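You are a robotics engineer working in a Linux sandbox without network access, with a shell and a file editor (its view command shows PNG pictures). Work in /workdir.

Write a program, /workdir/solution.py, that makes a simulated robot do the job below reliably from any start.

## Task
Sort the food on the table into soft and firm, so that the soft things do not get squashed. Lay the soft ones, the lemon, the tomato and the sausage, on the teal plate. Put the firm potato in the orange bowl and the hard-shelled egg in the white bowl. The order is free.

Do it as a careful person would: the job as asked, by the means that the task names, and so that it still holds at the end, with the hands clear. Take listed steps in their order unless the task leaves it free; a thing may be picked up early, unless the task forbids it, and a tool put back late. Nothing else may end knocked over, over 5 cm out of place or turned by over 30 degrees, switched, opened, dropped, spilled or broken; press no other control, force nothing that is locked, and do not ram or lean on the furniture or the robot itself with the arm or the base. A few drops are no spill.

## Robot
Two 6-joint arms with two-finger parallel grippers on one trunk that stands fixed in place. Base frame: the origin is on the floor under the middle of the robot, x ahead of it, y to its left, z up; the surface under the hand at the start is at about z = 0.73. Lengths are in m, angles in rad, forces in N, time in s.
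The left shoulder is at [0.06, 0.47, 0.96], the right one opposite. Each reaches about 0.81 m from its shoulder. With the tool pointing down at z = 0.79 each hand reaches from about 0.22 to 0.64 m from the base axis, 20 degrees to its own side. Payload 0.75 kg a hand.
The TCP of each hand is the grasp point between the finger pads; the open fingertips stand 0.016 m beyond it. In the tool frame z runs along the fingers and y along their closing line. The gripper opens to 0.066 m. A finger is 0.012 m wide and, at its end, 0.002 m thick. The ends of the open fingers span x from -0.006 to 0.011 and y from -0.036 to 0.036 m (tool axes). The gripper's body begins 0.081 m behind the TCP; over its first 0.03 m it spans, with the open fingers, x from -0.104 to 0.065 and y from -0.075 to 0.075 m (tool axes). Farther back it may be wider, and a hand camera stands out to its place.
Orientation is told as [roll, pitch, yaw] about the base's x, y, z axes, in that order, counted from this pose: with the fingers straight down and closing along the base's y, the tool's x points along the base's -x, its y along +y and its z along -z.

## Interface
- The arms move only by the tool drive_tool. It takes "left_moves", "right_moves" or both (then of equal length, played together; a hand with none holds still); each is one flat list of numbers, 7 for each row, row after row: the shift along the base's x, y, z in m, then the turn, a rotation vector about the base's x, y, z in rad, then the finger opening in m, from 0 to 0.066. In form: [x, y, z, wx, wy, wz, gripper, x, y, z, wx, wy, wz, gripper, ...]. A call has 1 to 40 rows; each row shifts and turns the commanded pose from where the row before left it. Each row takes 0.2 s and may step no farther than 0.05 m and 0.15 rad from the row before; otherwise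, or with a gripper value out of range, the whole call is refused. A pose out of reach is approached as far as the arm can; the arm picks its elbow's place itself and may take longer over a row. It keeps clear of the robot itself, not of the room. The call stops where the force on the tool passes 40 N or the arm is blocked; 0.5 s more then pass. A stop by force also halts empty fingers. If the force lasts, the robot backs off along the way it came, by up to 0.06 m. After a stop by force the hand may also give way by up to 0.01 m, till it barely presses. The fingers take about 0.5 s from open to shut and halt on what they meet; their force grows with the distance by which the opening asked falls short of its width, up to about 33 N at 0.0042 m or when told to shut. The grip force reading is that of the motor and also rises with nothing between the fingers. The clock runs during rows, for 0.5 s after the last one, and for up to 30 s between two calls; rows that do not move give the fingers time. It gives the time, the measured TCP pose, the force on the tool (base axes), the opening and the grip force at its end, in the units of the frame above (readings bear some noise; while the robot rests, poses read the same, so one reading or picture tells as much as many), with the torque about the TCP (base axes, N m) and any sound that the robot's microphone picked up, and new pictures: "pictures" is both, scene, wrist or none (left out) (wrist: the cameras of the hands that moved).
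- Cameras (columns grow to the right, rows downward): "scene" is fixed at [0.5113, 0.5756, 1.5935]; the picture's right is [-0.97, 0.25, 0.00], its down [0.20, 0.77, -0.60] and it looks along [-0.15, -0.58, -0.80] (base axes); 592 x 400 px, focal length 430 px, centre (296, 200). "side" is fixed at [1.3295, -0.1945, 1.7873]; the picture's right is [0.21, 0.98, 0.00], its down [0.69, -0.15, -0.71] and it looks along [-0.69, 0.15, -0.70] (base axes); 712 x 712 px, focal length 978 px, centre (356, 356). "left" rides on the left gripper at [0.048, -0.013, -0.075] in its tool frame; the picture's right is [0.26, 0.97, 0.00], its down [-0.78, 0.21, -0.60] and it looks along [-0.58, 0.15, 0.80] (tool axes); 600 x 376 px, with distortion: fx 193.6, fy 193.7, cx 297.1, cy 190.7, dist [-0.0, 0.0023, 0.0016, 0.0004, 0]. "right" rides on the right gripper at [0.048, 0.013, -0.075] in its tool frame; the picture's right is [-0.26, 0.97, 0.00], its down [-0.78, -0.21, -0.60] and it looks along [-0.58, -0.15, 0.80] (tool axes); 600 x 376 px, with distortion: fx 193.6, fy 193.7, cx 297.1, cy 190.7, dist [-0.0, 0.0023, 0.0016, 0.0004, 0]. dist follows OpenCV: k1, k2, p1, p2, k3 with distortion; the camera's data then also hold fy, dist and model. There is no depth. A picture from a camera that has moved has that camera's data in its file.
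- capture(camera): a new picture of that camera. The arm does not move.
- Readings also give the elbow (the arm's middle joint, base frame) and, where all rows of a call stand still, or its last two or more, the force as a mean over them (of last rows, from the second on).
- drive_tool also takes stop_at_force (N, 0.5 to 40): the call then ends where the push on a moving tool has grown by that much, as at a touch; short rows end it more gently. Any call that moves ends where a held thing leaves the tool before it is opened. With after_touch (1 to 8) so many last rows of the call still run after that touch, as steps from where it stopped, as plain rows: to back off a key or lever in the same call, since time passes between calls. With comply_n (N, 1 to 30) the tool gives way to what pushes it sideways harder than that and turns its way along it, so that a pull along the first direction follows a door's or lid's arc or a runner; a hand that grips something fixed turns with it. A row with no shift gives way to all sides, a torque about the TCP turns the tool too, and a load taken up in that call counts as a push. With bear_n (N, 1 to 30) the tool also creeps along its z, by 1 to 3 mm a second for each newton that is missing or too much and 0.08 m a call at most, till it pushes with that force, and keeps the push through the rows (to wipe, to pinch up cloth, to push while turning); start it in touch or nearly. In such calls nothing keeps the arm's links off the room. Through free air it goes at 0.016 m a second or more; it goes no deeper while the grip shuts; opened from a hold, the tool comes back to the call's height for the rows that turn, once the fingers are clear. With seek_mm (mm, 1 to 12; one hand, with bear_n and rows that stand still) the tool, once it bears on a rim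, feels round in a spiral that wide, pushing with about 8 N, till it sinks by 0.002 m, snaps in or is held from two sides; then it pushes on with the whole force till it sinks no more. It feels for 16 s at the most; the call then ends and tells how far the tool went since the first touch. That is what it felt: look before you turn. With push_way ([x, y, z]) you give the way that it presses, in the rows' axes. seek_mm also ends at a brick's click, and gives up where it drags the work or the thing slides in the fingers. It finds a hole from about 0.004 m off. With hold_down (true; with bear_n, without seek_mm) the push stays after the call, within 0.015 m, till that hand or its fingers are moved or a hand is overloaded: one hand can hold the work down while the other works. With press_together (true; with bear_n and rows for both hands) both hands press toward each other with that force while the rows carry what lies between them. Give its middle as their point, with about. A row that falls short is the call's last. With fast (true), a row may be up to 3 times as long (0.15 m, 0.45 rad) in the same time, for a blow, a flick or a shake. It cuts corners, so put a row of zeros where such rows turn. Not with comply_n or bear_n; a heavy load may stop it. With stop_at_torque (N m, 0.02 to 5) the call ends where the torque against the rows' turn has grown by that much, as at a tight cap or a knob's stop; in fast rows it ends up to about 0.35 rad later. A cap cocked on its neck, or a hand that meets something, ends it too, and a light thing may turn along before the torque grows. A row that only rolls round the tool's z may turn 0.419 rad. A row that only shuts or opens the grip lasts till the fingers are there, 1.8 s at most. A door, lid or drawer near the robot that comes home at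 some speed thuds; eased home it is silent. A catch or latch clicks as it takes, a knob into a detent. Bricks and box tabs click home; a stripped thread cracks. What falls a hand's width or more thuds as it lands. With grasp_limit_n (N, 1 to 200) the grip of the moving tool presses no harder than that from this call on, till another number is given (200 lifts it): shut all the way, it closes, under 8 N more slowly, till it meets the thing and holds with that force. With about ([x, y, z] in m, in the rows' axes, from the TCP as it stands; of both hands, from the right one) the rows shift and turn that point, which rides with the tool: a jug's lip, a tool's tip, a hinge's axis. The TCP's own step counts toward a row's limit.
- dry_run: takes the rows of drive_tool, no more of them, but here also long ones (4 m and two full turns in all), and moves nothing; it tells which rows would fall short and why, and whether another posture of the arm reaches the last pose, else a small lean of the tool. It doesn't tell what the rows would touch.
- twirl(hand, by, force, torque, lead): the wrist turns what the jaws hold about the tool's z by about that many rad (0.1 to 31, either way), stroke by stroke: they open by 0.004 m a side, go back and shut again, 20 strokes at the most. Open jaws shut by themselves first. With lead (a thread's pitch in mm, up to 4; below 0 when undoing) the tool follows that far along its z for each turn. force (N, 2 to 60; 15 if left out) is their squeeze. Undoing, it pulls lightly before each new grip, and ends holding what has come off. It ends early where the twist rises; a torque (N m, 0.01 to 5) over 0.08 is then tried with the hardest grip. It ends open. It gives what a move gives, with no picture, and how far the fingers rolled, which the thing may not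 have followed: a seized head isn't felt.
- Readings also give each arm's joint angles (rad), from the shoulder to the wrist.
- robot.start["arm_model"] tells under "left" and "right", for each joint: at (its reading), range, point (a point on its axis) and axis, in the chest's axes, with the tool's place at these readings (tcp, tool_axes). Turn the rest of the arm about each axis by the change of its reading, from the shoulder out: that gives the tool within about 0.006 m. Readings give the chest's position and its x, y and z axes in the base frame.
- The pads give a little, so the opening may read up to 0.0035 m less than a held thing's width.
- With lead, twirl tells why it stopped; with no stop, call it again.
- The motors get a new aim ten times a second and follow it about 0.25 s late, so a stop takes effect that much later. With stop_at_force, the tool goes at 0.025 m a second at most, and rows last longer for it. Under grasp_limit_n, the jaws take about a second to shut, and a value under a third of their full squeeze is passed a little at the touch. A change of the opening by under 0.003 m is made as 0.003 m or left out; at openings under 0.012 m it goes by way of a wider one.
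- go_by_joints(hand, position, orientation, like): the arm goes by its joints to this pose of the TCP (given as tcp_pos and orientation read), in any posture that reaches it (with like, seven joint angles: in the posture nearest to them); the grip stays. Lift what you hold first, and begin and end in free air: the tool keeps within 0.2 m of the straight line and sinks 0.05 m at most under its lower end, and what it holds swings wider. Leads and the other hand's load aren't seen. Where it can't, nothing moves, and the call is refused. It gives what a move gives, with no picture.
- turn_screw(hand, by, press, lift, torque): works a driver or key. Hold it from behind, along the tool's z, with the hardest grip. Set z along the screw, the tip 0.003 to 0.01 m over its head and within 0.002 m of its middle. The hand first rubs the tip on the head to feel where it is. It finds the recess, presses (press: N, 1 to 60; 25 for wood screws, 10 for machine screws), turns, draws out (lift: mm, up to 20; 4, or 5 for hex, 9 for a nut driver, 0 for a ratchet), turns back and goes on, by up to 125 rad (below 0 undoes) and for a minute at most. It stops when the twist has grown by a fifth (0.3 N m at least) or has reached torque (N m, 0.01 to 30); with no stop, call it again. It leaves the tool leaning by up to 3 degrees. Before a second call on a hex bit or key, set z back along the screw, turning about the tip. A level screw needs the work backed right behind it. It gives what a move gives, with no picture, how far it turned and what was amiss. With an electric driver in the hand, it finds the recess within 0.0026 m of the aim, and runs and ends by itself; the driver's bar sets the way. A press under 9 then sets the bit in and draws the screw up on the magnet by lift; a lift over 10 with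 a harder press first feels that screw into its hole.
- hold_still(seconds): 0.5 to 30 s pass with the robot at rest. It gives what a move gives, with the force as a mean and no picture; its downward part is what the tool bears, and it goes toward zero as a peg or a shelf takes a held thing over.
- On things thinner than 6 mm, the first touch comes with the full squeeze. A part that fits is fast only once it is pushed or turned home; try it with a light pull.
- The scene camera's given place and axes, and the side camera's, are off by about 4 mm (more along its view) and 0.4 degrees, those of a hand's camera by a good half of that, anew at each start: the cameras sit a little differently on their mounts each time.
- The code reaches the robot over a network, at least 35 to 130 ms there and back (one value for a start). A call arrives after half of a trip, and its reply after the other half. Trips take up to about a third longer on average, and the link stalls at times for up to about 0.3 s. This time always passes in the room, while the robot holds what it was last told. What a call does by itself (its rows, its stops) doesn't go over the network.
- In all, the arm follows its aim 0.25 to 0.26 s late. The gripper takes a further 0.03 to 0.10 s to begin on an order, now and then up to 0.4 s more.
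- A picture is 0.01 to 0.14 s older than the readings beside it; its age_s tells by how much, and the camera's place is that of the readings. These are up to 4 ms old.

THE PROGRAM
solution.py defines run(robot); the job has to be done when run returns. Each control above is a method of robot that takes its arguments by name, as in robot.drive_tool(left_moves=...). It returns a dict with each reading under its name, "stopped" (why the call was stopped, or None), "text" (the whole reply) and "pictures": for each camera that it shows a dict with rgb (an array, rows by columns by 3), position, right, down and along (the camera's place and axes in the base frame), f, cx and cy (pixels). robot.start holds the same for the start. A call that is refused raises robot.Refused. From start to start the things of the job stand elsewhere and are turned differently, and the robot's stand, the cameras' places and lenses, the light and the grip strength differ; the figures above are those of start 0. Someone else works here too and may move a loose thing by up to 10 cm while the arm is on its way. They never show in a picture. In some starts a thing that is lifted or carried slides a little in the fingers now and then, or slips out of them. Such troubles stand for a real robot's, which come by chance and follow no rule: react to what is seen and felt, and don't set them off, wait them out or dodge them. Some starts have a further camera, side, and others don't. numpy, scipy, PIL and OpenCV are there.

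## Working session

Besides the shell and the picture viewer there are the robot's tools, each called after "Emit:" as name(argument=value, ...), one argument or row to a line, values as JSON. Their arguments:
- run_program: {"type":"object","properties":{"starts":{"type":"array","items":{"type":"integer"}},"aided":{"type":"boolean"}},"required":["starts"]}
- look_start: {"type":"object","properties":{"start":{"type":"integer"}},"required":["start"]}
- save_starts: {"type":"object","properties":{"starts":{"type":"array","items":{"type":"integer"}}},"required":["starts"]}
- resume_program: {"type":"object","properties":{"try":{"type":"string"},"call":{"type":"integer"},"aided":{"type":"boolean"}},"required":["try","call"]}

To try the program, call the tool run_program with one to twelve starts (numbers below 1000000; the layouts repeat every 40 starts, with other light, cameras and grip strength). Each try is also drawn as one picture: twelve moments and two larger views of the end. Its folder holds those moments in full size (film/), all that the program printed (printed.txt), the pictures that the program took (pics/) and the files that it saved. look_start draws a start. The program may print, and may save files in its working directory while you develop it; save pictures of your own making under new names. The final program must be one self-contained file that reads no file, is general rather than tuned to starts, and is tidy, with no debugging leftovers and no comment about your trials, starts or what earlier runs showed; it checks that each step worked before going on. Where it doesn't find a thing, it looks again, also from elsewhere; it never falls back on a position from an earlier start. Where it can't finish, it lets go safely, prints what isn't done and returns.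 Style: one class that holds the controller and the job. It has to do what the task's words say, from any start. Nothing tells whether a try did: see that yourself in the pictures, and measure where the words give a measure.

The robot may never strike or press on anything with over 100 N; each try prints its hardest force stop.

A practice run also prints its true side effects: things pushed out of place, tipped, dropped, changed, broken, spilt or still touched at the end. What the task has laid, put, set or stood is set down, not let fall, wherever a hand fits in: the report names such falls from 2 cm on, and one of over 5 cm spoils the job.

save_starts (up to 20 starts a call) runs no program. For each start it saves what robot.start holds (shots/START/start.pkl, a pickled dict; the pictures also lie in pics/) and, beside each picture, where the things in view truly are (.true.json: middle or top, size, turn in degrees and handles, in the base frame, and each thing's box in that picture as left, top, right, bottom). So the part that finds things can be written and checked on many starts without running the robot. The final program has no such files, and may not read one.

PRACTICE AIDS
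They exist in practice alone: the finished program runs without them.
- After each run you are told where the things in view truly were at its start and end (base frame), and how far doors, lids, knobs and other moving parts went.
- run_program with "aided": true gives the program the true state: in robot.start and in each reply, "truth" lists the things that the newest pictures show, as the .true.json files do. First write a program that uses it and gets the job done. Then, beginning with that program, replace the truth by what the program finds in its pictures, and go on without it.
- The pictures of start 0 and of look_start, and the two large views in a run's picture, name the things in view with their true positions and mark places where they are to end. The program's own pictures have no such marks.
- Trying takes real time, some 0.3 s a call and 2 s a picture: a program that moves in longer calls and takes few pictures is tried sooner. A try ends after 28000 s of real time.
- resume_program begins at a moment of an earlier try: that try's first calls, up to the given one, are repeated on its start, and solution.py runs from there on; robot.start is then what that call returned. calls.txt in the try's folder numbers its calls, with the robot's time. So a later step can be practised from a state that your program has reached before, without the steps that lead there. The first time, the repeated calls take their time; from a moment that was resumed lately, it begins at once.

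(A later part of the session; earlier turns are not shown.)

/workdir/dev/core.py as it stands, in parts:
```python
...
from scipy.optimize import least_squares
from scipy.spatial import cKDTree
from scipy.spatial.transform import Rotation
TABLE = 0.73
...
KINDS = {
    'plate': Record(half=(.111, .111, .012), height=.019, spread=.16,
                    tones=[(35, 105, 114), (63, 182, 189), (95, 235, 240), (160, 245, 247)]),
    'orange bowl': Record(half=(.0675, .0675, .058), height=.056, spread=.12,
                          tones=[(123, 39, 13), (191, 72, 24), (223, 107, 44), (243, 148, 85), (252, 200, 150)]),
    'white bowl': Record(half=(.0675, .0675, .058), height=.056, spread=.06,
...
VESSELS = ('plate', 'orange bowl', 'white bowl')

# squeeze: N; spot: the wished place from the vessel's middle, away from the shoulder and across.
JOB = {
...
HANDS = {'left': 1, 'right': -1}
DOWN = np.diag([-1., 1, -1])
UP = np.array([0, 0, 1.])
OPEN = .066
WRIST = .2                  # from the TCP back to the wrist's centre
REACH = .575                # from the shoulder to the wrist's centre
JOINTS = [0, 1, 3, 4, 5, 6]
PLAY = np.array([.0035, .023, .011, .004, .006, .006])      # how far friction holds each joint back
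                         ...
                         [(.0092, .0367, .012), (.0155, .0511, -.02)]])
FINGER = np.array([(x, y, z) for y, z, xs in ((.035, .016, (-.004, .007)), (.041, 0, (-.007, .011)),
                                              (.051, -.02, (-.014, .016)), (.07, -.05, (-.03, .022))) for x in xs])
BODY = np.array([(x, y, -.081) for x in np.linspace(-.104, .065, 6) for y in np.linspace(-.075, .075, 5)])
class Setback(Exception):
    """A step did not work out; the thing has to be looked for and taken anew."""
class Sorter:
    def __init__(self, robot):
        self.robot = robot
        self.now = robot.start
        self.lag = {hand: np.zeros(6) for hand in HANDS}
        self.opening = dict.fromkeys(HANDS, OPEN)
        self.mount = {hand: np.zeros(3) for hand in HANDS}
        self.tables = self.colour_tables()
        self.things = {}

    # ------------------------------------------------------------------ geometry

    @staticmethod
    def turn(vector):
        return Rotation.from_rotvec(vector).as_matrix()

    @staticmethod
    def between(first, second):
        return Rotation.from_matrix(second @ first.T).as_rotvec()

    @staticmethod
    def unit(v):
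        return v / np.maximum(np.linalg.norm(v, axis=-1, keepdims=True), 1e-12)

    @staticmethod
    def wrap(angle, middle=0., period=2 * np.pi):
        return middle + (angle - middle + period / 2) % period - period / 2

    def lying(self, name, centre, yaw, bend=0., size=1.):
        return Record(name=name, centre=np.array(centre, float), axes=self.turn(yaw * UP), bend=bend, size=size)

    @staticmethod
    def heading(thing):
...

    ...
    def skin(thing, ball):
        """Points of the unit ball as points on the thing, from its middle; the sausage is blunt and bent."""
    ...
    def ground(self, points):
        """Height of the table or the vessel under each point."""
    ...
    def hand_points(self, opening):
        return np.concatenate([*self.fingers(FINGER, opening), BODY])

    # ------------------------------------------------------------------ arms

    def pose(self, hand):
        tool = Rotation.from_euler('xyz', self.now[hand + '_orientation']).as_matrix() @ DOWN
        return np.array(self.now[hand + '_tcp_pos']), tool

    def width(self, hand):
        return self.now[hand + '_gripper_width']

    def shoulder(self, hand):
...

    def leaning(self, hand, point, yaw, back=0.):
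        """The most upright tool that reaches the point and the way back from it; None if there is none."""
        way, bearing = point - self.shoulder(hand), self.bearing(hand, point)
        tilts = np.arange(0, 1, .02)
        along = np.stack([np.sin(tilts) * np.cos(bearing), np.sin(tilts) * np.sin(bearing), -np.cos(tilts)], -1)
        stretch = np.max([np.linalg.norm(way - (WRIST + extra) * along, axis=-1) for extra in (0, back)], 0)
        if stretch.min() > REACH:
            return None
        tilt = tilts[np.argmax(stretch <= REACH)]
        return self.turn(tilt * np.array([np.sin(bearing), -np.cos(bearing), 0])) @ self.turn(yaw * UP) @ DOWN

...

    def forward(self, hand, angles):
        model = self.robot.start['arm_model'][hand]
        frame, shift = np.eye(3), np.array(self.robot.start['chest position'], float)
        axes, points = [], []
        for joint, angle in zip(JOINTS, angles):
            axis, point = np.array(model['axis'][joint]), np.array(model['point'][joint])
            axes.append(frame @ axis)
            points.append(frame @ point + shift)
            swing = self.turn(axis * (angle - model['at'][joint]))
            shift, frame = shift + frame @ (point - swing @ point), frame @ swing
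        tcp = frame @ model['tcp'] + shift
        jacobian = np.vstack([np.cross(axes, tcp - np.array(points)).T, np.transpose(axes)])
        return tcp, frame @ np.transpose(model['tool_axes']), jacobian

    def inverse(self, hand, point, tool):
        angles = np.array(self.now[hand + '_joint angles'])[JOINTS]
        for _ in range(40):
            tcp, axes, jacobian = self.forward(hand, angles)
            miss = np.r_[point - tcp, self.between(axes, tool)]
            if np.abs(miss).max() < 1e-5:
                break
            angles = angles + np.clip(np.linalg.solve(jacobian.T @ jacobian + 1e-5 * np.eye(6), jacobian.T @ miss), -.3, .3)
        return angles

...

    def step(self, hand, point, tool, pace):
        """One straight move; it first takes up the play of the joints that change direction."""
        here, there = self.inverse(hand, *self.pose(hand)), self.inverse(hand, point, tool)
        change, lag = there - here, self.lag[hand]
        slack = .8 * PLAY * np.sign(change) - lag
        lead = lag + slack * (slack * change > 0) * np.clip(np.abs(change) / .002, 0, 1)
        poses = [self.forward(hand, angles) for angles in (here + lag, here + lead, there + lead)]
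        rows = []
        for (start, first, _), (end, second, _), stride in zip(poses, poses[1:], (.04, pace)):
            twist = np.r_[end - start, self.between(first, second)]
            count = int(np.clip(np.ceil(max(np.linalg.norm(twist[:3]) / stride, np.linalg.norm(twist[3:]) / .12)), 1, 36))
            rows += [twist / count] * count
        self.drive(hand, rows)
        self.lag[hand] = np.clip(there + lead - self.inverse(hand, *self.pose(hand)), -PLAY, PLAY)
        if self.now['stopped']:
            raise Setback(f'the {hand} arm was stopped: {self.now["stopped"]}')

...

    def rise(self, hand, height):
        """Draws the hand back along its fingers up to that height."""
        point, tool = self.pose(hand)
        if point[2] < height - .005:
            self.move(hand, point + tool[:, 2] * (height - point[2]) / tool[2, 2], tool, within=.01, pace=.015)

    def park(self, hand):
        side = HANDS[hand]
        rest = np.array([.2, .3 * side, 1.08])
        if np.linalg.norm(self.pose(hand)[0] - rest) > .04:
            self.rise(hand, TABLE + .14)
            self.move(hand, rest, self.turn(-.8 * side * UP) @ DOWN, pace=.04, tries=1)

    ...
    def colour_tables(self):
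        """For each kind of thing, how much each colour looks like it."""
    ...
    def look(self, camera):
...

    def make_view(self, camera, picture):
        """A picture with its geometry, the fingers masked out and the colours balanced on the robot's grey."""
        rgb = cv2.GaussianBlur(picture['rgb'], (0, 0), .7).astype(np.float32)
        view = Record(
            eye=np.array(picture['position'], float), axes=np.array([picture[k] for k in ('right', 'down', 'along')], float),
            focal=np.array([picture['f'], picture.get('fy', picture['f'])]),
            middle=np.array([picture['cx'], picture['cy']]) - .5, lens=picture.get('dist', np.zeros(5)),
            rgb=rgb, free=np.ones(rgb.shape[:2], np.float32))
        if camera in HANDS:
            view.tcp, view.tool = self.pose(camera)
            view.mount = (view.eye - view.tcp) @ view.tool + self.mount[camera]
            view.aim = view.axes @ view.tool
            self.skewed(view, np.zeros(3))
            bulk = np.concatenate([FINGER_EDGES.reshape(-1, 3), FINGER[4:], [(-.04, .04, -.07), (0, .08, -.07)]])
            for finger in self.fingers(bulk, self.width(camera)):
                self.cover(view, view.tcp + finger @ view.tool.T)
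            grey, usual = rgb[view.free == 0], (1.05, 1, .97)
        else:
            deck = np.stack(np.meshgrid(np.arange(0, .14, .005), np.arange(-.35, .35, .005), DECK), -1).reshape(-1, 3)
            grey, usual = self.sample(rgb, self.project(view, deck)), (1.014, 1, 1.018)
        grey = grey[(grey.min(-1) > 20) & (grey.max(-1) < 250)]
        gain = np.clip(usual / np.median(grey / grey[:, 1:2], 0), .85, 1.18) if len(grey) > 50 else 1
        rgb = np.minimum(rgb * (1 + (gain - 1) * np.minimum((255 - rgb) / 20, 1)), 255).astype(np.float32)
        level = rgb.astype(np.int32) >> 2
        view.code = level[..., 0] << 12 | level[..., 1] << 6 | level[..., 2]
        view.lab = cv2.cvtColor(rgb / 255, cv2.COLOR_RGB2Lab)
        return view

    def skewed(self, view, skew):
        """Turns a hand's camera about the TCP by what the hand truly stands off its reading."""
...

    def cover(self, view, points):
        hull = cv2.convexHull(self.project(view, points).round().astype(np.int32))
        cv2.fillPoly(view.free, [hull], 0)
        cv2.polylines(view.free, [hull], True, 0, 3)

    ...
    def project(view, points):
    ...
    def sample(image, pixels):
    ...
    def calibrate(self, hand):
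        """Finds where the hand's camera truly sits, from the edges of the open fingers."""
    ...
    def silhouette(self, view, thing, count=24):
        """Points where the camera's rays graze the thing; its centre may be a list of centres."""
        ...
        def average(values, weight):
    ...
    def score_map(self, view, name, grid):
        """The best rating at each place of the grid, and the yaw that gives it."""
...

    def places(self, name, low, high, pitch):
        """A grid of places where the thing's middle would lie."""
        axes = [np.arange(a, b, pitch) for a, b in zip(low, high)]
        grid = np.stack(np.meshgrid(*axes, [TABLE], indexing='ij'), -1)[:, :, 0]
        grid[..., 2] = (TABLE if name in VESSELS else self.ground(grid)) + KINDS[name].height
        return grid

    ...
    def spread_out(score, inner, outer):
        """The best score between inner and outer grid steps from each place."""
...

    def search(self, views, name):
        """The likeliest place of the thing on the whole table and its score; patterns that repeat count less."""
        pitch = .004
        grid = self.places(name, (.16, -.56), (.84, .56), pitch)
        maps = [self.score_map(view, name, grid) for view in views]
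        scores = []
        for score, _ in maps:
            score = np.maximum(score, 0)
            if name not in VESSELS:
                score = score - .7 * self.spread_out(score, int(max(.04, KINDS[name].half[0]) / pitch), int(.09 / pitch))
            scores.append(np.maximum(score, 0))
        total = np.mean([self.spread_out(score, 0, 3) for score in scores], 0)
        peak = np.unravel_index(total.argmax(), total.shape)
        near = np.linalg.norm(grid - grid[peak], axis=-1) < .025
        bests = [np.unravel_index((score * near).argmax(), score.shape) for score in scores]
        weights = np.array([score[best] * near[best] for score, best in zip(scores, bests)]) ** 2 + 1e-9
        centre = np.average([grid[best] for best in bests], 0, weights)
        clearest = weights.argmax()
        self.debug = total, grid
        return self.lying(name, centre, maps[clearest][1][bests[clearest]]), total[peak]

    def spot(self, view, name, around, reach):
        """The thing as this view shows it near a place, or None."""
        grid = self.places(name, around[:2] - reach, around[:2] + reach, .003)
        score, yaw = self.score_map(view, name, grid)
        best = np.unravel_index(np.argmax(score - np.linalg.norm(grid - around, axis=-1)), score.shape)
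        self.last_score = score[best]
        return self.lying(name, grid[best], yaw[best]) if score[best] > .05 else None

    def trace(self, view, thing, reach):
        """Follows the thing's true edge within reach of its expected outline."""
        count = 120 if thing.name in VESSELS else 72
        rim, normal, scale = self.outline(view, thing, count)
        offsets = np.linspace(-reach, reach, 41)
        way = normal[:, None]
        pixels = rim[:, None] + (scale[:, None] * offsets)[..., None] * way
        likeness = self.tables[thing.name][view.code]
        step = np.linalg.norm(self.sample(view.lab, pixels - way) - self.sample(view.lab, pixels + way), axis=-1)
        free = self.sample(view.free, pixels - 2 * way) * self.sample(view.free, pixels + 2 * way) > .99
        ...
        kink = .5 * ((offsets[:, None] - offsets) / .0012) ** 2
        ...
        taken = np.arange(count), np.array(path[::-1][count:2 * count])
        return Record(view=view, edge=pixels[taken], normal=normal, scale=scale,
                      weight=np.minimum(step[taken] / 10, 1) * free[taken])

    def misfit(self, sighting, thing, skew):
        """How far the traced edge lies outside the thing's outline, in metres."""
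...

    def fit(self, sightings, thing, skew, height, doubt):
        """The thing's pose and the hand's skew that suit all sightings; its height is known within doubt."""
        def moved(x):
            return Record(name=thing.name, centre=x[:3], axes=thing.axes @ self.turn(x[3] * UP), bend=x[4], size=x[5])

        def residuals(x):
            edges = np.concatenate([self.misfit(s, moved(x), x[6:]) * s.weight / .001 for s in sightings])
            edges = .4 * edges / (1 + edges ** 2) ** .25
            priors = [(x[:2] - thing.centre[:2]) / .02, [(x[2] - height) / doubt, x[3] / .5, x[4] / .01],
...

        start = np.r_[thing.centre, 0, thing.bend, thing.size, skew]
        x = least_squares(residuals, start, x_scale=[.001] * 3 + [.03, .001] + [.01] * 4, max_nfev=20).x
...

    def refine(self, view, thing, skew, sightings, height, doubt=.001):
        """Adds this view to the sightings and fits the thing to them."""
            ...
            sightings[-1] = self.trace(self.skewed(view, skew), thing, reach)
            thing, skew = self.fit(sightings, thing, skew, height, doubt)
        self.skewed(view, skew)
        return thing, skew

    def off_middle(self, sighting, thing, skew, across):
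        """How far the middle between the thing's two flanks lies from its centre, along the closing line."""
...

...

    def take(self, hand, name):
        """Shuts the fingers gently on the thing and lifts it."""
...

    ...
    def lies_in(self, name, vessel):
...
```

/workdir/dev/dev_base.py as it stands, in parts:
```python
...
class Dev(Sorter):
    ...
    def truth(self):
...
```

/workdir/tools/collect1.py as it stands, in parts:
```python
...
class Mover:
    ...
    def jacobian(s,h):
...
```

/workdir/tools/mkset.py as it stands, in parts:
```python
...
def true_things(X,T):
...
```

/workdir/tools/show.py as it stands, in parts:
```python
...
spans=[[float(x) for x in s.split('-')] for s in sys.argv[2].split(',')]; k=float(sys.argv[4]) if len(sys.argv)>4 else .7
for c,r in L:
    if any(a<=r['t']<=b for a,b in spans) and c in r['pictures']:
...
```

```bash
cd /workdir; cp dev/core.py dev/core_old.py; python3 - <<'E'
c=open('dev/core.py').read()
def sub(a,b):
    global c
    assert c.count(a)==1,(c.count(a),a)
    c=c.replace(a,b)
def between(a,b,new):
    global c
    i=c.index(a); j=c.index(b,i) if b else len(c)
    c=c[:i]+new+c[j:]

sub("from scipy.spatial import cKDTree","from scipy.spatial import Delaunay, cKDTree")
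between("# squeeze: N; spot","HANDS = ","""# squeeze: N; back: how far the TCP stays short of the thing's middle; spot: the wished place from the
# vessel's middle, away from the shoulder and across. What rolls most comes last.
JOB = {
    'egg': Record(vessel='white bowl', squeeze=7, back=.006, spot=(0, 0)),
    'potato': Record(vessel='orange bowl', squeeze=18, back=.008, spot=(0, 0)),
    'sausage': Record(vessel='plate', squeeze=1, back=.007, spot=(-.055, 0)),
    'tomato': Record(vessel='plate', squeeze=3.5, back=.024, spot=(.015, -.046)),
    'lemon': Record(vessel='plate', squeeze=3.5, back=.003, spot=(.015, .046)),
}
ATTEMPTS = 7                # for each thing

""")
sub("""REACH = .575                # from the shoulder to the wrist's centre
""","""STRETCH = .59               # from the shoulder to the wrist's centre, at the most
CLEAR = TABLE + .14         # a height at which the empty hand passes over everything
""")
between("FINGER = np.array","BODY = ","""FINGER = np.array([[(x, y, z) for x in xs] for y, z, xs in (
    (.035, .016, (-.004, .007)), (.041, 0, (-.007, .011)), (.051, -.02, (-.014, .016)), (.07, -.05, (-.03, .022)))])
""")
between("        self.lag = {hand: np.zeros(6)","    # -----","""        self.lag = {hand: np.zeros(6) for hand in HANDS}        # of the joints behind their command
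        self.skew = {hand: np.zeros(3) for hand in HANDS}       # true turn of the hand from its reading
        self.mount = {hand: np.zeros(3) for hand in HANDS}      # true place of its camera from the given one
        self.reach = dict.fromkeys(HANDS, .56)                  # the stretch from which the hand begins to lean
        self.opening = dict.fromkeys(HANDS, OPEN)
        self.tables = self.colour_tables()
        self.things = {}                                        # where each thing is thought to be
        self.placed = {}                                        # things that were seen lying in their vessel
        self.unsure = set()
        self.refuted = {name: [] for name in KINDS}
        self.attempts = dict.fromkeys(JOB, 0)
        self.on_table = []                                      # places that are known to be on the table

""")
sub("""    def lying(self, name, centre, yaw, bend=0., size=1.):
        return Record(name=name, centre=np.array(centre, float), axes=self.turn(yaw * UP), bend=bend, size=size)
""","""    @staticmethod
    def apart(first, second):
        return np.linalg.norm((first.centre - second.centre)[:2])

    def lying(self, name, centre, yaw):
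        return Record(name=name, centre=np.array(centre, float), axes=self.turn(yaw * UP), bend=0., size=1.)
""")
sub("""    @staticmethod
    def fingers(points, opening):""","""    def lies_in(self, thing, vessel):
        return self.apart(thing, self.things[vessel]) < KINDS[vessel].half[0] - .02

    @staticmethod
    def fingers(points, opening):""")
sub("""        return np.concatenate([*self.fingers(FINGER, opening), BODY])
""","""        finger = np.linspace(FINGER[:-1], FINGER[1:], 6).reshape(-1, 3)
        return np.concatenate([*self.fingers(finger, opening), BODY])
""")
between("    def pose(self, hand):","    def width(","""    def reading(self, hand):
        tool = Rotation.from_euler('xyz', self.now[hand + '_orientation']).as_matrix() @ DOWN
        return np.array(self.now[hand + '_tcp_pos']), tool

    def sag(self, hand, point):
        \"\"\"The turn from the hand's reading to its true pose; it swings round with the arm.\"\"\"
        return self.turn(self.turn(self.bearing(hand, point) * UP) @ self.skew[hand])

    def pose(self, hand):
        point, tool = self.reading(hand)
        return point, self.sag(hand, point) @ tool

    def learn(self, hand, skew):
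        \"\"\"Takes in a further skew that the pictures showed, given in the tool's axes.\"\"\"
        point, tool = self.pose(hand)
        self.skew[hand] = np.clip(self.skew[hand] + self.turn(-self.bearing(hand, point) * UP) @ tool @ skew, -.12, .12)

""")
between("    def leaning(","    def forward(","""    def leaning(self, hand, point, yaw, back):
        \"\"\"The most upright tool that reaches the point and the way back from it; None if there is none.\"\"\"
        way, bearing = point - self.shoulder(hand), self.bearing(hand, point)
        tilts = np.arange(0, 1, .02)
        along = np.stack([np.sin(tilts) * np.cos(bearing), np.sin(tilts) * np.sin(bearing), -np.cos(tilts)], -1)
        stretch = np.max([np.linalg.norm(way - (WRIST + extra) * along, axis=-1) for extra in (0, back)], 0)
        if stretch.min() > STRETCH:
            return None
        tilt = tilts[np.argmin(np.maximum(stretch - self.reach[hand] - .025 * tilts, 0))]
        return self.turn(tilt * np.array([np.sin(bearing), -np.cos(bearing), 0])) @ self.turn(yaw * UP) @ DOWN

    def facing(self, hand, point):
        return self.leaning(hand, point, self.bearing(hand, point), .14)

    def stance(self, hand, point, tool):
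        \"\"\"A pose as position, lean and yaw, the yaw counted the way round that the wrist can turn.\"\"\"
        lean = self.unit(np.cross(tool[:, 2], UP)) * np.arccos(np.clip(-tool[2, 2], -1, 1))
        flat = self.turn(-lean) @ tool @ DOWN
        return np.r_[point, lean, self.wrap(np.arctan2(flat[1, 0], flat[0, 0]), self.bearing(hand, point))]

    def route(self, hand, point, tool, legs=None):
        \"\"\"The poses on the straight way from where the hand is, both ends included.\"\"\"
        start, end = self.stance(hand, *self.pose(hand)), self.stance(hand, point, tool)
        legs = legs or int(abs(end[6] - start[6]) / 1.3) + 1
        return [(via[:3], self.turn(via[3:6]) @ self.turn(via[6] * UP) @ DOWN) for via in np.linspace(start, end, legs + 1)]

""")
between("            if np.abs(miss).max() < 1e-5:","    def step(","""            if np.abs(miss).max() < 2e-5:
                return angles
            change = np.linalg.solve(jacobian.T @ jacobian + 1e-5 * np.eye(6), jacobian.T @ miss)
            angles = angles + change * min(1, .3 / np.abs(change).max())
        raise Setback(f'the {hand} hand does not reach {point.round(2)}')

    def drive(self, hand, rows, **options):
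        moves = [float(x) for row in rows for x in (*row, self.opening[hand])]
        try:
            self.now = self.robot.drive_tool(**{hand + '_moves': moves}, **options)
        except self.robot.Refused as refusal:
            raise Setback(f'a move of the {hand} arm was refused: {refusal}') from refusal
        if self.now['stopped']:
            self.lag[hand] = np.zeros(6)
            if 'force' in self.now['stopped']:
                self.reach[hand] = max(self.reach[hand] - .01, .53)     # a stretched arm takes its friction for a push
            raise Setback(self.now['stopped'])

""")
sub("for _ in range(40):\n            tcp, axes","for _ in range(60):\n            tcp, axes")
sub("""        here, there = self.inverse(hand, *self.pose(hand)), self.inverse(hand, point, tool)
""","""        here, there = self.inverse(hand, *self.reading(hand)), self.inverse(hand, point, self.sag(hand, point).T @ tool)
""")
between("        self.lag[hand] = np.clip(there + lead","    def rise(","""        self.lag[hand] = np.clip(there + lead - self.inverse(hand, *self.reading(hand)), -PLAY, PLAY)

    def move(self, hand, point, tool, within=.004, pace=.03, tries=3):
        for via in self.route(hand, point, tool)[1:-1]:
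            self.step(hand, *via, pace)
        for _ in range(tries):
            self.step(hand, point, tool, pace)
            if np.linalg.norm(point - self.pose(hand)[0]) < within:
                break

    def set_fingers(self, hand, opening, **options):
        self.opening[hand] = opening
        self.drive(hand, np.zeros((2, 6)), **options)

    def let_go(self, hand, opening):
        \"\"\"Opens the fingers. They ignore an order under 3 mm, so round a wide thing they may have to shut more first.\"\"\"
        self.set_fingers(hand, opening)
        for force in (5, 6, 7, 10, 20, 30):
            if self.width(hand) < opening - .001:
                self.drive(hand, np.zeros((4, 6)))
            if self.width(hand) > opening - .001:
                return
            self.note('STUCK', self.width(hand), force)
            self.set_fingers(hand, 0, grasp_limit_n=force)
            self.set_fingers(hand, opening)

""")
sub("    def rise(self, hand, height):","    def rise(self, hand, height=CLEAR):")
sub("            self.rise(hand, TABLE + .14)\n            self.move(hand, rest","            self.rise(hand)\n            self.move(hand, rest")
sub("""            view.mount = (view.eye - view.tcp) @ view.tool + self.mount[camera]
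            view.aim = view.axes @ view.tool
""","""            read = self.reading(camera)[1]
            view.mount, view.aim = (view.eye - view.tcp) @ read + self.mount[camera], view.axes @ read
""")
sub("FINGER[4:], [(-.04","*FINGER[2:], [(-.04")
sub("""    def make_view(self, camera, picture):""","""    def overview(self):
        return [self.look(camera) for camera in self.robot.start['pictures'] if camera not in HANDS]

    def make_view(self, camera, picture):""")
sub("self.cover(view, view.tcp + finger @ view.tool.T)","self.cover(view.free, view, view.tcp + finger @ view.tool.T)")
between("    def cover(","    @staticmethod\n    def project","""    def cover(self, mask, view, points):
        hull = cv2.convexHull(self.project(view, points).round().astype(np.int32))
        cv2.fillPoly(mask, [hull], 0)
        cv2.polylines(mask, [hull], True, 0, 3)

""")
sub("""    def places(self, name, low""","""    def vacant(self, view, name, grid):
        \"\"\"Weights that count against the places where the picture shows another known thing.\"\"\"
        mask = np.ones_like(view.free)
        for other, thing in self.things.items():
            if name in JOB and other not in (name, JOB[name].vessel, *self.unsure):
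                heart = Record(**{**vars(thing), 'size': .9 if other in VESSELS else .6})
                if ((thing.centre - view.eye) @ view.axes[2]) > .05:
                    self.cover(mask, view, self.silhouette(view, heart))
        return .4 + .6 * self.sample(mask, self.project(view, grid))

    def places(self, name, low""")
between("    def search(","    def trace(","""    def search(self, views, name):
        \"\"\"The likeliest place of the thing on the whole table and its score; patterns that repeat count less.\"\"\"
        pitch = .004
        grid = self.places(name, (.16, -.56), (.84, .56), pitch)
        maps = [self.score_map(view, name, grid) for view in views]
        scores = []
        for view, (score, _) in zip(views, maps):
            score = np.maximum(score, 0) * self.vacant(view, name, grid)
            if name in JOB:
                score -= .7 * self.spread_out(score, int(max(.04, KINDS[name].half[0]) / pitch), int(.09 / pitch))
            scores.append(np.maximum(score, 0))
        total = np.mean([self.spread_out(score, 0, 3) for score in scores], 0)
        for place in self.refuted[name]:
            total[np.linalg.norm(grid - place, axis=-1) < .04] *= .4
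        peak = np.unravel_index(total.argmax(), total.shape)
        near = np.linalg.norm(grid - grid[peak], axis=-1) < .025
        bests = [np.unravel_index((score * near).argmax(), score.shape) for score in scores]
        weights = np.array([score[best] * near[best] for score, best in zip(scores, bests)]) ** 2
        centre = np.average([grid[peak]] + [grid[best] for best in bests], 0, np.r_[1e-9, weights])
        clearest = weights.argmax()
        self.note_total = total, grid
        return self.lying(name, centre, maps[clearest][1][bests[clearest]]), total[peak]

    def spot(self, view, name, around, reach):
        \"\"\"The thing as this view shows it near a place, and its score.\"\"\"
        grid = self.places(name, around[:2] - reach, around[:2] + reach, .003)
        score, yaw = self.score_map(view, name, grid)
        away = np.linalg.norm((grid - around)[..., :2], axis=-1)
        best = np.unravel_index(np.argmax(score * self.vacant(view, name, grid) - away - (away > reach)), score.shape)
        return self.lying(name, grid[best], yaw[best]), score[best]

""")
sub("""        return Record(view=view, edge=pixels[taken], normal=normal, scale=scale,
""","""        return Record(view=view, edge=pixels[taken], normal=normal, scale=scale, free=free[taken],
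""")
between("    def off_middle(",None,'''    def agreement(self, sighting, thing, skew):
        """The share of the visible outline that lies on a clear edge."""
        good = np.minimum(1.5 * sighting.weight, 1) / (1 + (self.misfit(sighting, thing, skew) / .0025) ** 4)
        return good.sum() / max(sighting.free.sum(), (.15 if thing.name in VESSELS else .6) * len(good))

    def recognise(self, view, name, around, reach):
        """The thing near a place, if colour and outline suit it and no other food better; else None."""
        seen, score = self.spot(view, name, around, reach)
        if score < .15 or (name in JOB and score < max(self.spot(view, other, seen.centre, .01)[1]
                                                       for other in JOB if other != name) - .1):
            self.note('  not', name, 'score %.2f' % score)
            return None
        sightings = []
        seen, skew = self.refine(view, seen, np.zeros(3), sightings, seen.centre[2])
        agreement = self.agreement(sightings[0], seen, skew)
        self.skewed(view, np.zeros(3))
        self.note('  sees', name, 'score %.2f agree %.2f' % (score, agreement), 'moved', (seen.centre - around) * 1000)
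        return seen if agreement > .55 and agreement + score > .9 else None

    def off_middle(self, sighting, thing, skew, across):
        """How far the middle between the thing's two flanks lies from its centre, along the closing line."""
        out = self.misfit(sighting, thing, skew)
        points = self.silhouette(sighting.view, thing, len(out))
        side = self.unit(points - thing.centre) @ across
        flanks = [np.exp((sign * side - 1) / .04) * (sighting.weight + .02) for sign in (1, -1)]
        return (np.average(out, weights=flanks[0]) - np.average(out, weights=flanks[1])) / 2

    def survey(self):
        """Finds all things with the fixed cameras, the arms out of the way."""
        for hand in HANDS:
            self.park(hand)
        views = self.overview()
        for name in KINDS:
            seen, score = self.search(views, name)
            self.note('survey', name, seen.centre * 1000, 'score %.2f' % score)
            if name in self.placed and (score < .3 or self.apart(seen, self.placed[name]) < .035):
                seen, score = self.placed[name], 1
            self.things[name] = seen
            self.unsure = self.unsure - {name} if score > .2 else self.unsure | {name}
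            if score > .3 and len(self.on_table) < len(KINDS):
                self.on_table.append(seen.centre[:2])

    def seek(self, name):
        """Looks from several places with the hands' cameras for a thing that the fixed ones hardly show."""
        best = .25
        for hand, side in HANDS.items():
            for x, y in ((.28, .33), (.28, .08), (.45, .08), (.45, .33)):
                lookout = np.array([x, y * side, TABLE + .22])
                self.move(hand, lookout, self.leaning(hand, lookout, 0, 0), tries=1)
                seen, score = self.search([self.look(hand)], name)
                self.note('seek', name, hand, seen.centre * 1000, 'score %.2f' % score)
                if score > best:
                    self.things[name], best = seen, score
            self.park(hand)

    def hover(self, hand, name, aim, spare=None):
        """Brings the hand's camera over the thing and finds it and its neighbours anew; aim gives the tool for it."""
        for _ in range(4):
            thing, tool = self.things[name], aim()
            if tool is None:
                self.refuted[name].append(thing.centre)
                raise Setback(f'the {hand} hand does not reach the {name}')
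            self.rise(hand)
            self.move(hand, thing.centre - .14 * tool[:, 2], tool, within=.015)
            view = self.look(hand)
            seen = self.recognise(view, name, thing.centre, .13)
            if seen is None:
                self.refuted[name].append(thing.centre)
                raise Setback(f'the {name} is not where it was seen')
            self.things[name] = seen
            self.unsure.discard(name)
            if name in JOB:
                self.cover(view.free, view, self.silhouette(view, seen))
            for other, known in self.things.items():
                if other not in (name, spare) and self.apart(known, seen) < .12 + KINDS[other].half[0]:
                    self.things[other] = self.recognise(view, other, known.centre, .04) or known
            again = aim()
            if again is not None and self.apart(seen, thing) < .03 and np.linalg.norm(self.between(tool, again)) < .5:
                return
        raise Setback(f'the {name} is seen at a new place each time')

    def sight(self, hand, thing, skew, sightings, height):
        """Takes one more picture of a thing under the hand, and fits it and the hand's skew to all of them."""
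        view = self.skewed(self.look(hand), skew)
        seen, score = self.spot(view, thing.name, thing.centre, .02)
        if score > .1:
            thing.centre = seen.centre
        thing, skew = self.refine(view, thing, skew, sightings, height)
        agreement = self.agreement(sightings[-1], thing, skew)
        self.note('  sight', thing.name, 'score %.2f agree %.2f' % (score, agreement), 'skew', np.degrees(skew), 'size %.3f' % thing.size, (thing.centre - view.tcp) @ view.tool * 1000)
        if agreement < .5:
            raise Setback(f'the {thing.name} was lost from sight')
        self.things[thing.name] = thing
        return thing, skew

    def visit(self, hand, name):
        """Measures a vessel, and the hand's skew over it, while the hand is still empty."""
        self.hover(hand, name, lambda: self.facing(hand, self.things[name].centre))
        vessel, skew, sightings = self.things[name], np.zeros(3), []
        tool = self.facing(hand, vessel.centre)
        middle = vessel.centre + (KINDS[name].half[0] - .06) * tool[:, 0]
        for above in (.16, .09):
            self.move(hand, middle - above * tool[:, 2], tool, within=.01, pace=.015)
            vessel, skew = self.sight(hand, vessel, skew, sightings, TABLE + KINDS[name].height)
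        self.learn(hand, skew)
        self.note('visit', name, vessel.centre * 1000, 'skew', np.degrees(self.skew[hand]))

    # ------------------------------------------------------------------ taking

    def plan_grasp(self, hand, name):
        """The cheapest way for this hand to take the thing; its tool is None if there is none."""
        thing, (long, short, _) = self.things[name], KINDS[name].half
        bearing, plans = self.bearing(hand, thing.centre), [Record(tool=None, room=-1, cost=np.inf)]
        under = [vessel for vessel in VESSELS if self.lies_in(thing, vessel)]
        for twist in np.arange(24) * np.pi / 12:
            yaw = self.wrap(self.heading(thing) + twist, bearing)
            width = 2 * np.hypot(short * np.cos(twist), long * np.sin(twist))
            tool = self.leaning(hand, thing.centre, yaw, .14)
            if tool is None or abs(yaw - bearing) > 2.3 or width > (.058 if name == 'egg' else 2 * short + .0005):
                continue
            opening = min(OPEN, width + .018)
            points = thing.centre + self.hand_points(opening) @ tool.T
            deepest = max(.003, (self.ground(thing.centre) + .004 - points[:, 2].min()) / -tool[2, 2])
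            back = max(deepest, JOB[name].back)
            room = self.room(points - back * tool[:, 2], [name] + under)
            cost = (100 * max(.01 - room, 0) + .1 * abs(yaw - bearing) + 15 * (width - 2 * short) + 30 * back
                    + np.hypot(*tool[:2, 2]) + 2 * abs(tool[2, 1]))
            plans.append(Record(tool=tool, opening=opening, back=back, deepest=deepest, room=room, cost=cost))
        return min(plans, key=lambda plan: plan.cost)

    def approach(self, hand, name, plan):
        """Feeds the fingers down by sight till they stand just over the thing's flanks."""
        if self.opening[hand] != plan.opening:
            self.set_fingers(hand, plan.opening)
        thing, skew, sightings = self.things[name], np.zeros(3), []
        tool, goal, planned = plan.tool, thing.centre, self.heading(thing)
        height = self.ground(goal) + KINDS[name].height
        slack = max((plan.opening - 2 * KINDS[name].half[1]) / 4, .0008)
        for stage, above in enumerate((.13, .085, .055) + (.036,) * 5):
            self.move(hand, goal - above * tool[:, 2], tool @ self.turn(-skew), pace=.012,
                      within=.005 if stage < 2 else .002)
            thing, skew = self.sight(hand, thing, skew, sightings, height)
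            if stage < 3 and name != 'tomato':
                tool = self.turn((self.heading(thing) - planned) * UP) @ plan.tool
            goal = thing.centre + tool[:, 1] * self.off_middle(sightings[-1], thing, skew, tool[:, 1])
            miss = (goal - self.pose(hand)[0]) @ tool
            if stage >= 3 and abs(miss[1]) < slack and abs(miss[0]) < .004:
                break
        self.learn(hand, skew)
        return goal, tool

    def shut(self, hand, name):
        """Shuts the fingers as gently as gets them to the thing."""
        for factor in (1, 1, 1.5):
            self.set_fingers(hand, 0, grasp_limit_n=JOB[name].squeeze * factor)
            if self.width(hand) < min(self.open_width - .001, 2.4 * KINDS[name].half[1]) or self.now[hand + '_grip_force'] > 2:
                break
        self.note('shut', name, self.width(hand) * 1000, self.now[hand + '_grip_force'])

    def take(self, hand, name):
        """Shuts the fingers on the thing and tells how it sits in them."""
        plan = self.plan_grasp(hand, name)
        self.note('take', name, hand, 'tilt %.0f room %.1f back %.1f' % (np.degrees(np.arccos(-plan.tool[2, 2] * .99999)), plan.room * 1000, plan.back * 1000))
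        goal, tool = self.approach(hand, name, plan)
        back = plan.back
        for regrips in range(3, -1, -1):
            grip = goal - back * tool[:, 2]
            self.move(hand, grip, tool, within=.002, pace=.006, tries=2)
            self.note('down', name, (grip - self.pose(hand)[0]) @ tool * 1000, self.now[hand + '_wrist_force'])
            if (grip - self.pose(hand)[0]) @ tool[:, 2] > .008:
                raise Setback(f'the fingers did not get down round the {name}')
            self.open_width = self.width(hand)
            self.shut(hand, name)
            # The tomato all but fills the gripper, so the tips take it just above its widest part.
            short = .0595 - self.width(hand)
            if name != 'tomato' or short < 0 or back <= plan.deepest or not regrips:
                break
            self.let_go(hand, plan.opening)
            back = max(back - min(.002 + short, .006), plan.deepest)
        if self.width(hand) < 1.1 * KINDS[name].half[1]:
            raise Setback(f'the {name} is not between the fingers')
        thing, (point, tool) = self.things[name], self.pose(hand)
        held = Record(name=name, centre=(thing.centre - point) @ tool * [1, 0, 1], axes=tool.T @ thing.axes,
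                      bend=thing.bend, size=thing.size, width=self.width(hand))
        held.offset = held.centre - self.seat(self.look(hand), held)
        return held

    # ------------------------------------------------------------------ setting down

    def holds(self, hand, held):
        return self.opening[hand] == 0 and self.width(hand) > .55 * held.width

    def check_hold(self, hand, held):
        if not self.holds(hand, held):
            raise Setback(f'the {held.name} slipped out of the fingers')

    def carried(self, held, point, tool):
        return Record(name=held.name, centre=point + tool @ held.centre, axes=tool @ held.axes, bend=held.bend, size=1.)

    def seat(self, view, held):
        """Where the picture shows the middle of the held thing, in the tool's frame."""
        thing, sightings = self.carried(held, view.tcp, view.tool), []
        for _ in range(2):
            sightings.clear()
            thing, skew = self.refine(view, thing, np.zeros(3), sightings, thing.centre[2], doubt=.01, exact=True)
        self.note('seat', held.name, held.centre * 1000, (thing.centre - view.tcp) @ view.tool * 1000, 'agree %.2f' % self.agreement(sightings[0], thing, skew))
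        self.skewed(view, np.zeros(3))
        return (thing.centre - view.tcp) @ view.tool

    def load_points(self, held):
        """Points on the held thing, in the tool's frame."""
        ball = self.unit(np.stack(np.meshgrid(*[np.arange(-3., 4)] * 3), -1).reshape(-1, 3))
        return held.centre + self.skin(held, ball)

    def free_spots(self, hand, name, vessel):
        """Where the thing might be set down, and the best such place; without a vessel, on the table."""
        if vessel is None:
            grid = self.places(name, (.2, -.4), (.6, .4), .025).reshape(-1, 3)
            inside = Delaunay(self.on_table, qhull_options='QJ').find_simplex(grid[:, :2]) >= 0 if len(self.on_table) > 3 else []
            return [*grid[inside], self.things[name].centre], np.array([.36, 0, 0])
        middle, reach = self.things[vessel].centre, .066 if vessel == 'plate' else 0
        grid = self.places(name, middle[:2] - reach, middle[:2] + reach + .001, .011).reshape(-1, 3)
        wish = middle + self.turn(self.bearing(hand, middle) * UP) @ (*JOB[name].spot, 0)
        return grid[np.linalg.norm((grid - middle)[:, :2], axis=-1) < reach + .002], wish

    def plan_release(self, hand, held, vessel):
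        """The cheapest pose that leaves the held thing just over a free spot."""
        name, plans = held.name, []
        opening = min(OPEN, held.width + .016)
        food = self.load_points(held)
        load = np.concatenate([food, self.hand_points(opening)])
        spots, wish = self.free_spots(hand, name, vessel)
        for spot in spots:
            bearing = self.bearing(hand, spot)
            for swing in np.arange(-6, 7) * np.pi / 12:
                tool = self.leaning(hand, spot, bearing + swing, .1)
                if tool is None:
                    continue
                point = spot - tool @ held.centre
                points = point + load @ tool.T
                lift = (self.ground(points) - points[:, 2]).max() + .004
                room = self.room(points + lift * UP, (name, vessel))
                cost = 100 * max(.012 - room, 0) + 60 * lift + .1 * abs(swing) + 20 * np.linalg.norm((spot - wish)[:2])
                if vessel is None:
                    cost += 500 * max(.02 - room, 0)
                else:
                    out = np.linalg.norm((points[:len(food)] - self.things[vessel].centre)[:, :2], axis=-1).max()
                    cost += 100 * max(out + .015 - KINDS[vessel].half[0], 0)
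                plans.append(Record(point=point + lift * UP, tool=tool, opening=opening, lift=lift, room=room, cost=cost))
        if not plans:
            raise Setback(f'the {hand} hand does not reach a place for the {name}')
        return min(plans, key=lambda plan: plan.cost)

    def carry(self, hand, held, plan):
        """Carries the held thing to over its place, no higher than the things on the way ask for."""
        load = np.concatenate([self.load_points(held), self.hand_points(held.width)])
        route = self.route(hand, plan.point, plan.tool, 24)
        swept = np.concatenate([point * [1, 1, 0] + load @ tool.T for point, tool in route])
        droop = .02 if held.name == 'sausage' else 0
        height = TABLE + .025 - swept[:, 2].min()
        while height < TABLE + .2 and self.room(swept + height * UP, [held.name]) < .018:
            height += .004
        height = max(height + droop, plan.point[2] + .015)
        start, tool = self.pose(hand)
        self.note('carry', held.name, 'bottom %.0f' % ((height + swept[:, 2].min() - TABLE) * 1000))
        if start[2] < height - .005:
            self.move(hand, np.r_[start[:2], height], tool, within=.006, pace=.01)
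            self.check_hold(hand, held)
        self.move(hand, np.r_[plan.point[:2], height], plan.tool, within=.005, pace=.02)
        self.check_hold(hand, held)

    def inspect(self, hand, held, vessel):
        """Sees how the thing now sits in the fingers; tells whether its vessel still stands where it was."""
        view = self.look(hand)
        if held.name != 'sausage':
            held.centre = (self.seat(view, held) + held.offset) * [1, 0, 1]
        if vessel is None:
            return True
        self.cover(view.free, view, self.silhouette(view, self.carried(held, view.tcp, view.tool)))
        known = self.things[vessel]
        seen, margin = self.recognise(view, vessel, known.centre, .13), .015
        if seen is None:
            (seen, score), margin = self.search(self.overview(), vessel), .03
            self.note('fixed', vessel, 'score %.2f' % score, (seen.centre - known.centre) * 1000)
            if score < .15:
                raise Setback(f'the {vessel} is not seen')
        if self.apart(seen, known) < margin:
            return True
        self.note('VESSEL MOVED', vessel, (seen.centre - known.centre) * 1000)
        self.things[vessel] = seen
        return False

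    def set_down(self, hand, held, vessel):
        """Lowers the held thing into the vessel, or without one onto the table, and lets go."""
        for _ in range(4):
            self.carry(hand, held, self.plan_release(hand, held, vessel))
            if self.inspect(hand, held, vessel):
                break
        else:
            raise Setback(f'the {vessel} is seen at a new place each time')
        plan = self.plan_release(hand, held, vessel)
        self.note('release', held.name, plan.point * 1000, 'tilt %.0f lift %.1f room %.1f' % (np.degrees(np.arccos(-plan.tool[2, 2] * .99999)), plan.lift * 1000, plan.room * 1000))
        self.carry(hand, held, plan)
        self.move(hand, plan.point + .012 * UP, plan.tool, pace=.008, tries=1)
        self.move(hand, plan.point, plan.tool, within=.003, pace=.004, tries=2)
        self.note('at', (plan.point - self.pose(hand)[0]) * 1000, self.width(hand) * 1000, self.now[hand + '_wrist_force'])
        self.check_hold(hand, held)
        self.let_go(hand, plan.opening)
        point, tool = self.pose(hand)
        self.things[held.name] = self.carried(held, point, tool)
        self.move(hand, point - .04 * tool[:, 2], tool, pace=.008, tries=1)
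        self.rise(hand)
        self.set_fingers(hand, OPEN)

    def deliver(self, hand, held, vessel):
        """Sets the thing down in the vessel or, where that fails, back on the table."""
        for target in (vessel, vessel, vessel, None, None):
            try:
                return self.set_down(hand, held, target)
            except Setback as setback:
                if not self.holds(hand, held):
                    raise
                print(f'Trying again with the {held.name}: {setback}')
                self.note('RETRY', setback)
        raise Setback(f'the {held.name} could not be set down')

    def confirm(self, hand, name):
        """Checks by sight that the thing lies in its vessel."""
        vessel = JOB[name].vessel
        seen, score = self.spot(self.look(hand), name, self.things[vessel].centre, KINDS[vessel].half[0] - .022)
        self.note('confirm', name, 'score %.2f' % score, (seen.centre - self.things[name].centre) * 1000)
        if score < .12:
            raise Setback(f'the {name} is not seen in the {vessel}')
        self.things[name] = self.placed[name] = seen

    # ------------------------------------------------------------------ the job

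    def pending(self):
        return [name for name in JOB
                if self.things[name] is not self.placed.get(name) or not self.lies_in(self.things[name], JOB[name].vessel)]

    def best_hand(self, name):
        """The hand that takes the thing most easily; one that also reaches its vessel comes first."""
        def cost(hand):
            tool = self.facing(hand, self.things[JOB[name].vessel].centre)
            return self.plan_grasp(hand, name).cost + (5 if tool is None else 2 * np.hypot(*tool[:2, 2]))
        return min(HANDS, key=cost)

    def transfer(self, name):
        """Brings one thing to its vessel, or to where the other hand can take it over."""
        vessel = JOB[name].vessel
        for doubtful in (vessel, name):
            if doubtful in self.unsure:
                self.seek(doubtful)
        hand = self.best_hand(name)
        direct = self.facing(hand, self.things[vessel].centre) is not None
        if direct:
            self.visit(hand, vessel)
        skew = self.skew[hand]
        self.hover(hand, name, lambda: self.plan_grasp(hand, name).tool, spare=vessel)
        if self.lies_in(self.things[name], vessel):
            self.placed[name] = self.things[name]
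            return
        self.placed.pop(name, None)
        held = self.take(hand, name)
        self.skew[hand] = skew
        self.deliver(hand, held, vessel if direct else None)
        if self.lies_in(self.things[name], vessel):
            self.confirm(hand, name)

    def withdraw(self):
        """Lets go and brings both hands clear of the table."""
        for hand in HANDS:
            for _ in range(3):
                try:
                    if self.opening[hand] == 0:
                        self.let_go(hand, min(OPEN, self.width(hand) + .03))
                    self.park(hand)
                    if self.opening[hand] != OPEN:
                        self.set_fingers(hand, OPEN)
                    break
                except Setback as setback:
                    print(f'Withdrawing the {hand} hand: {setback}')

    def work(self):
        self.withdraw()
        for hand in HANDS:
            self.calibrate(hand)
        while True:
            self.survey()
            names = [name for name in self.pending() if self.attempts[name] < ATTEMPTS]
            if not names:
                break
            name = min(names, key=lambda name: (self.attempts[name] // 2,
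                                                self.plan_grasp(self.best_hand(name), name).room < .003))
            self.attempts[name] += 1
            try:
                self.transfer(name)
            except Setback as setback:
                print(f'Starting anew with the {name}: {setback}')
                self.note('SETBACK', name, setback)
            self.withdraw()
        for name in self.pending():
            print(f'Not done: the {name} is not known to lie in the {JOB[name].vessel}.')


def run(robot):
    Sorter(robot).work()
''')
sub("""        for hand in HANDS:
            self.park(hand)
        views = self.overview()""","""        views = self.overview()""")
sub("Finds all things with the fixed cameras, the arms out of the way.","Finds all things with the fixed cameras.")
# fit with exact size and skew
sub("""    def fit(self, sightings, thing, skew, height, doubt):
        \"\"\"The thing's pose and the hand's skew that suit all sightings; its height is known within doubt.\"\"\"
""","""    def fit(self, sightings, thing, skew, height):
        \"\"\"The thing's pose and the hand's skew that suit all sightings; a held thing has no known height.\"\"\"
        held = height is None
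        doubts = np.r_[.02, .02, .02 if held else .001, .5, .01, .003 if held or thing.name in VESSELS else .025,
                       np.array([.04, .04, .02]) / (100 if held else 1)]
        expected = np.r_[thing.centre[:2], thing.centre[2] if held else height, 0, 0, 1, 0, 0, 0]

""")
between("            edges = .4 * edges","        start = np.r_","""            return np.r_[.4 * edges / (1 + edges ** 2) ** .25, (x - expected) / doubts]

""")
sub("def refine(self, view, thing, skew, sightings, height, doubt=.001):","def refine(self, view, thing, skew, sightings, height):")
sub("self.fit(sightings, thing, skew, height, doubt)","self.fit(sightings, thing, skew, height)")
sub("sightings, thing.centre[2], doubt=.01, exact=True)","sightings, None)")
between("    def shut(","    def take(","""    def shut(self, hand, name):
        \"\"\"Shuts the fingers gently; under a very light squeeze they may need more time or a little more force.\"\"\"
        for factor in (1, 1, 1.5):
            self.set_fingers(hand, 0, grasp_limit_n=JOB[name].squeeze * factor)
            if self.width(hand) < min(2 * KINDS[name].half[1] + .002, OPEN - .001) or self.now[hand + '_grip_force'] > 3:
                break
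        self.note('shut', name, self.width(hand) * 1000, self.now[hand + '_grip_force'])

""")
sub("            self.open_width = self.width(hand)\n","")
open('dev/core.py','w').write(c)
E
cat > dev/dev_tail.py <<'E'

import pickle, traceback, time
np.set_printoptions(precision=1,suppress=True,linewidth=200)
class Dev(Sorter):
    log=[]
    def note(self,*a):
        with open('notes.txt','a') as f: print('%.0f'%self.now['t'],*a,file=f)
    def make_view(self,camera,picture):
        self.log.append((camera,dict(self.now,pictures={camera:picture}),self.skew.get(camera),self.mount.get(camera),dict(self.things)))
        return super().make_view(camera,picture)
    def drive(self,hand,rows,**o):
        try: super().drive(hand,rows,**o)
        finally:
            with open('moves.txt','a') as f: print('%.1f'%self.now['t'],hand,len(rows),np.array(self.now[hand+'_tcp_pos'])*1000,np.degrees(self.now[hand+'_orientation']),self.now[hand+'_wrist_force'],'%.1f'%(self.width(hand)*1000),self.now[hand+'_grip_force'],self.now['stopped'] or '',[l for l in self.now['text'].split('\n') if 'sound' in l or 'hear' in l],file=f)
def run(robot):
    x=Dev(robot)
    try: x.work()
    finally: pickle.dump(x.log,open('log.pkl','wb'))
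E
sed -i 's/for c,r in L:/for c,r,*_ in L:/' tools/show.py
cat dev/core.py dev/dev_tail.py > solution.py; python3 -c "import solution"; python3 -m pyflakes dev/core.py 2>&1 | head
```

```text
python3.13: No module named pyflakes
```

```bash
cd /workdir; cat > tools/tplan.py <<'E'
import sys,time; sys.path.insert(0,'/workdir/tools')
from mkset import *
np.set_printoptions(precision=0,suppress=True,linewidth=200)
tl=lambda R:np.degrees(np.arccos(min(1,-R[2,2])))
for s in range(20):
    X=Sorter(Record(start=load(s))); X.things=true_things(X,truth(s)); X.on_table=[t.centre[:2] for t in X.things.values()]; out=[]; t0=time.time()
    for n in JOB:
        for k in range(2):
            h=X.best_hand(n); v=JOB[n].vessel; g=X.plan_grasp(h,n); th=X.things[n]
            direct=X.facing(h,X.things[v].centre) is not None
            p=th.centre-g.back*g.tool[:,2]
            held=Record(name=n,centre=(th.centre-p)@g.tool,axes=g.tool.T@th.axes,bend=0,size=1,width=2*KINDS[n].half[1]-.003)
            r=X.plan_release(h,held,v if direct else None); X.things[n]=X.carried(held,r.point,r.tool)
            X.things[n]=X.lying(n,np.r_[X.things[n].centre[:2],X.ground(X.things[n].centre)+KINDS[n].height],X.heading(X.things[n]))
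            out.append(f"{n[:3]}{h[0].upper()}{'' if direct else '*'} t{tl(g.tool):.0f} r{min(g.room*1e3,99):.0f}>t{tl(r.tool):.0f} l{r.lift*1e3:.0f} r{min(r.room*1e3,99):.0f}")
            if direct: break
    print(s,' | '.join(out),'%.0fs'%(time.time()-t0))
E
python3 tools/tplan.py
```

```text
0 eggR t0 r14>t0 l4 r36 | potR t0 r40>t23 l8 r16 | sauL t0 r51>t11 l6 r99 | tomL t19 r53>t30 l5 r26 | lemL t0 r99>t30 l6 r14 1s
1 eggR t0 r99>t5 l4 r56 | potR t0 r57>t39 l15 r18 | sauL t0 r39>t5 l5 r75 | tomL t0 r43>t19 l5 r16 | lemL t1 r58>t22 l5 r16 1s
2 eggR t0 r66>t19 l5 r39 | potL t2 r52>t24 l9 r37 | sauL t0 r53>t0 l6 r56 | tomL t0 r36>t9 l5 r32 | lemL t0 r93>t9 l5 r17 1s
3 eggR t6 r54>t28 l5 r99 | potL t0 r59>t32 l12 r59 | sauL t0 r47>t5 l6 r74 | tomL t0 r99>t24 l6 r30 | lemL t0 r46>t24 l5 r13 1s
4 eggR t0 r21>t1 l4 r25 | potR t0 r28>t15 l6 r21 | sauL t0 r50>t1 l5 r62 | tomL t0 r30>t15 l5 r18 | lemL t0 r39>t16 l5 r12 1s
5 eggR t0 r31>t1 l4 r33 | potR t0 r59>t29 l11 r27 | sauL t0 r45>t15 l7 r91 | tomL t15 r47>t36 l6 r29 | lemL t0 r99>t37 l6 r21 2s
6 eggR t0 r44>t28 l6 r38 | potL t0 r52>t31 l12 r23 | sauL t0 r32>t0 l6 r97 | tomL t0 r38>t1 l5 r31 | lemL t0 r93>t2 l5 r17 2s
7 eggR t0 r51>t11 l5 r38 | potR t0 r28>t29 l11 r27 | sauL t0 r72>t8 l5 r65 | tomL t33 r42>t24 l5 r20 | lemL t0 r70>t25 l5 r18 2s
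8 eggR t0 r99>t28 l6 r56 | potL t16 r29>t45 l12 r42 | sauL t0 r64>t8 l6 r81 | tomL t6 r82>t29 l6 r33 | lemL t0 r61>t30 l6 r15 1s
9 eggR t0 r31>t33 l6 r72 | potR t0 r59>t31 l12 r71 | sauL t0 r97>t19 l9 r51 | tomL t0 r66>t42 l7 r35 | lemL t0 r99>t42 l7 r15 1s
10 eggR t0 r10>t0 l4 r37 | potR t0 r43>t15 l6 r32 | sauL t0 r25>t11 l7 r99 | tomL t10 r34>t30 l5 r25 | lemL t0 r69>t32 l6 r19 1s
11 eggR t0 r48>t0 l4 r47 | potR t0 r22>t28 l11 r35 | sauL t0 r44>t2 l6 r79 | tomL t3 r45>t22 l5 r34 | lemL t0 r75>t22 l5 r12 1s
12 eggR t0 r42>t24 l6 r35 | potR t0 r66>t38 l14 r18 | sauL t0 r33>t17 l8 r91 | tomL t0 r45>t40 l7 r34 | lemL t0 r99>t40 l7 r15 1s
13 eggR t0 r99>t13 l5 r28 | potR t0 r28>t41 l15 r12 | sauL t0 r79>t0 l5 r55 | tomL t0 r58>t5 l5 r17 | lemL t0 r93>t5 l4 r12 1s
14 eggR t0 r19>t11 l4 r42 | potR t0 r34>t32 l12 r25 | sauL t0 r69>t7 l6 r92 | tomL t0 r40>t26 l6 r32 | lemL t0 r59>t28 l5 r14 1s
15 eggR t0 r18>t2 l4 r33 | potR t0 r52>t32 l12 r15 | sauL t0 r17>t3 l5 r57 | tomL t0 r45>t18 l5 r19 | lemL t0 r71>t19 l6 r12 1s
16 eggR t0 r47>t1 l4 r26 | potR t0 r22>t19 l7 r19 | sauL t0 r82>t6 l5 r99 | tomL t7 r37>t21 l5 r16 | lemL t0 r87>t23 l6 r17 2s
17 eggR t0 r98>t0 l4 r54 | potR t0 r56>t38 l14 r20 | sauL t0 r48>t21 l8 r77 | tomL t1 r79>t38 l7 r18 | lemL t6 r63>t40 l7 r12 1s
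18 eggR t0 r10>t5 l4 r28 | potR t0 r59>t18 l6 r20 | sauL t0 r33>t13 l6 r99 | tomL t0 r45>t29 l6 r17 | lemL t0 r69>t31 l6 r15 2s
19 eggR t0 r53>t1 l4 r59 | potR t0 r61>t30 l11 r24 | sauL t0 r69>t15 l7 r99 | tomL t40 r19>t34 l5 r28 | lemL t3 r87>t33 l6 r13 2s
```

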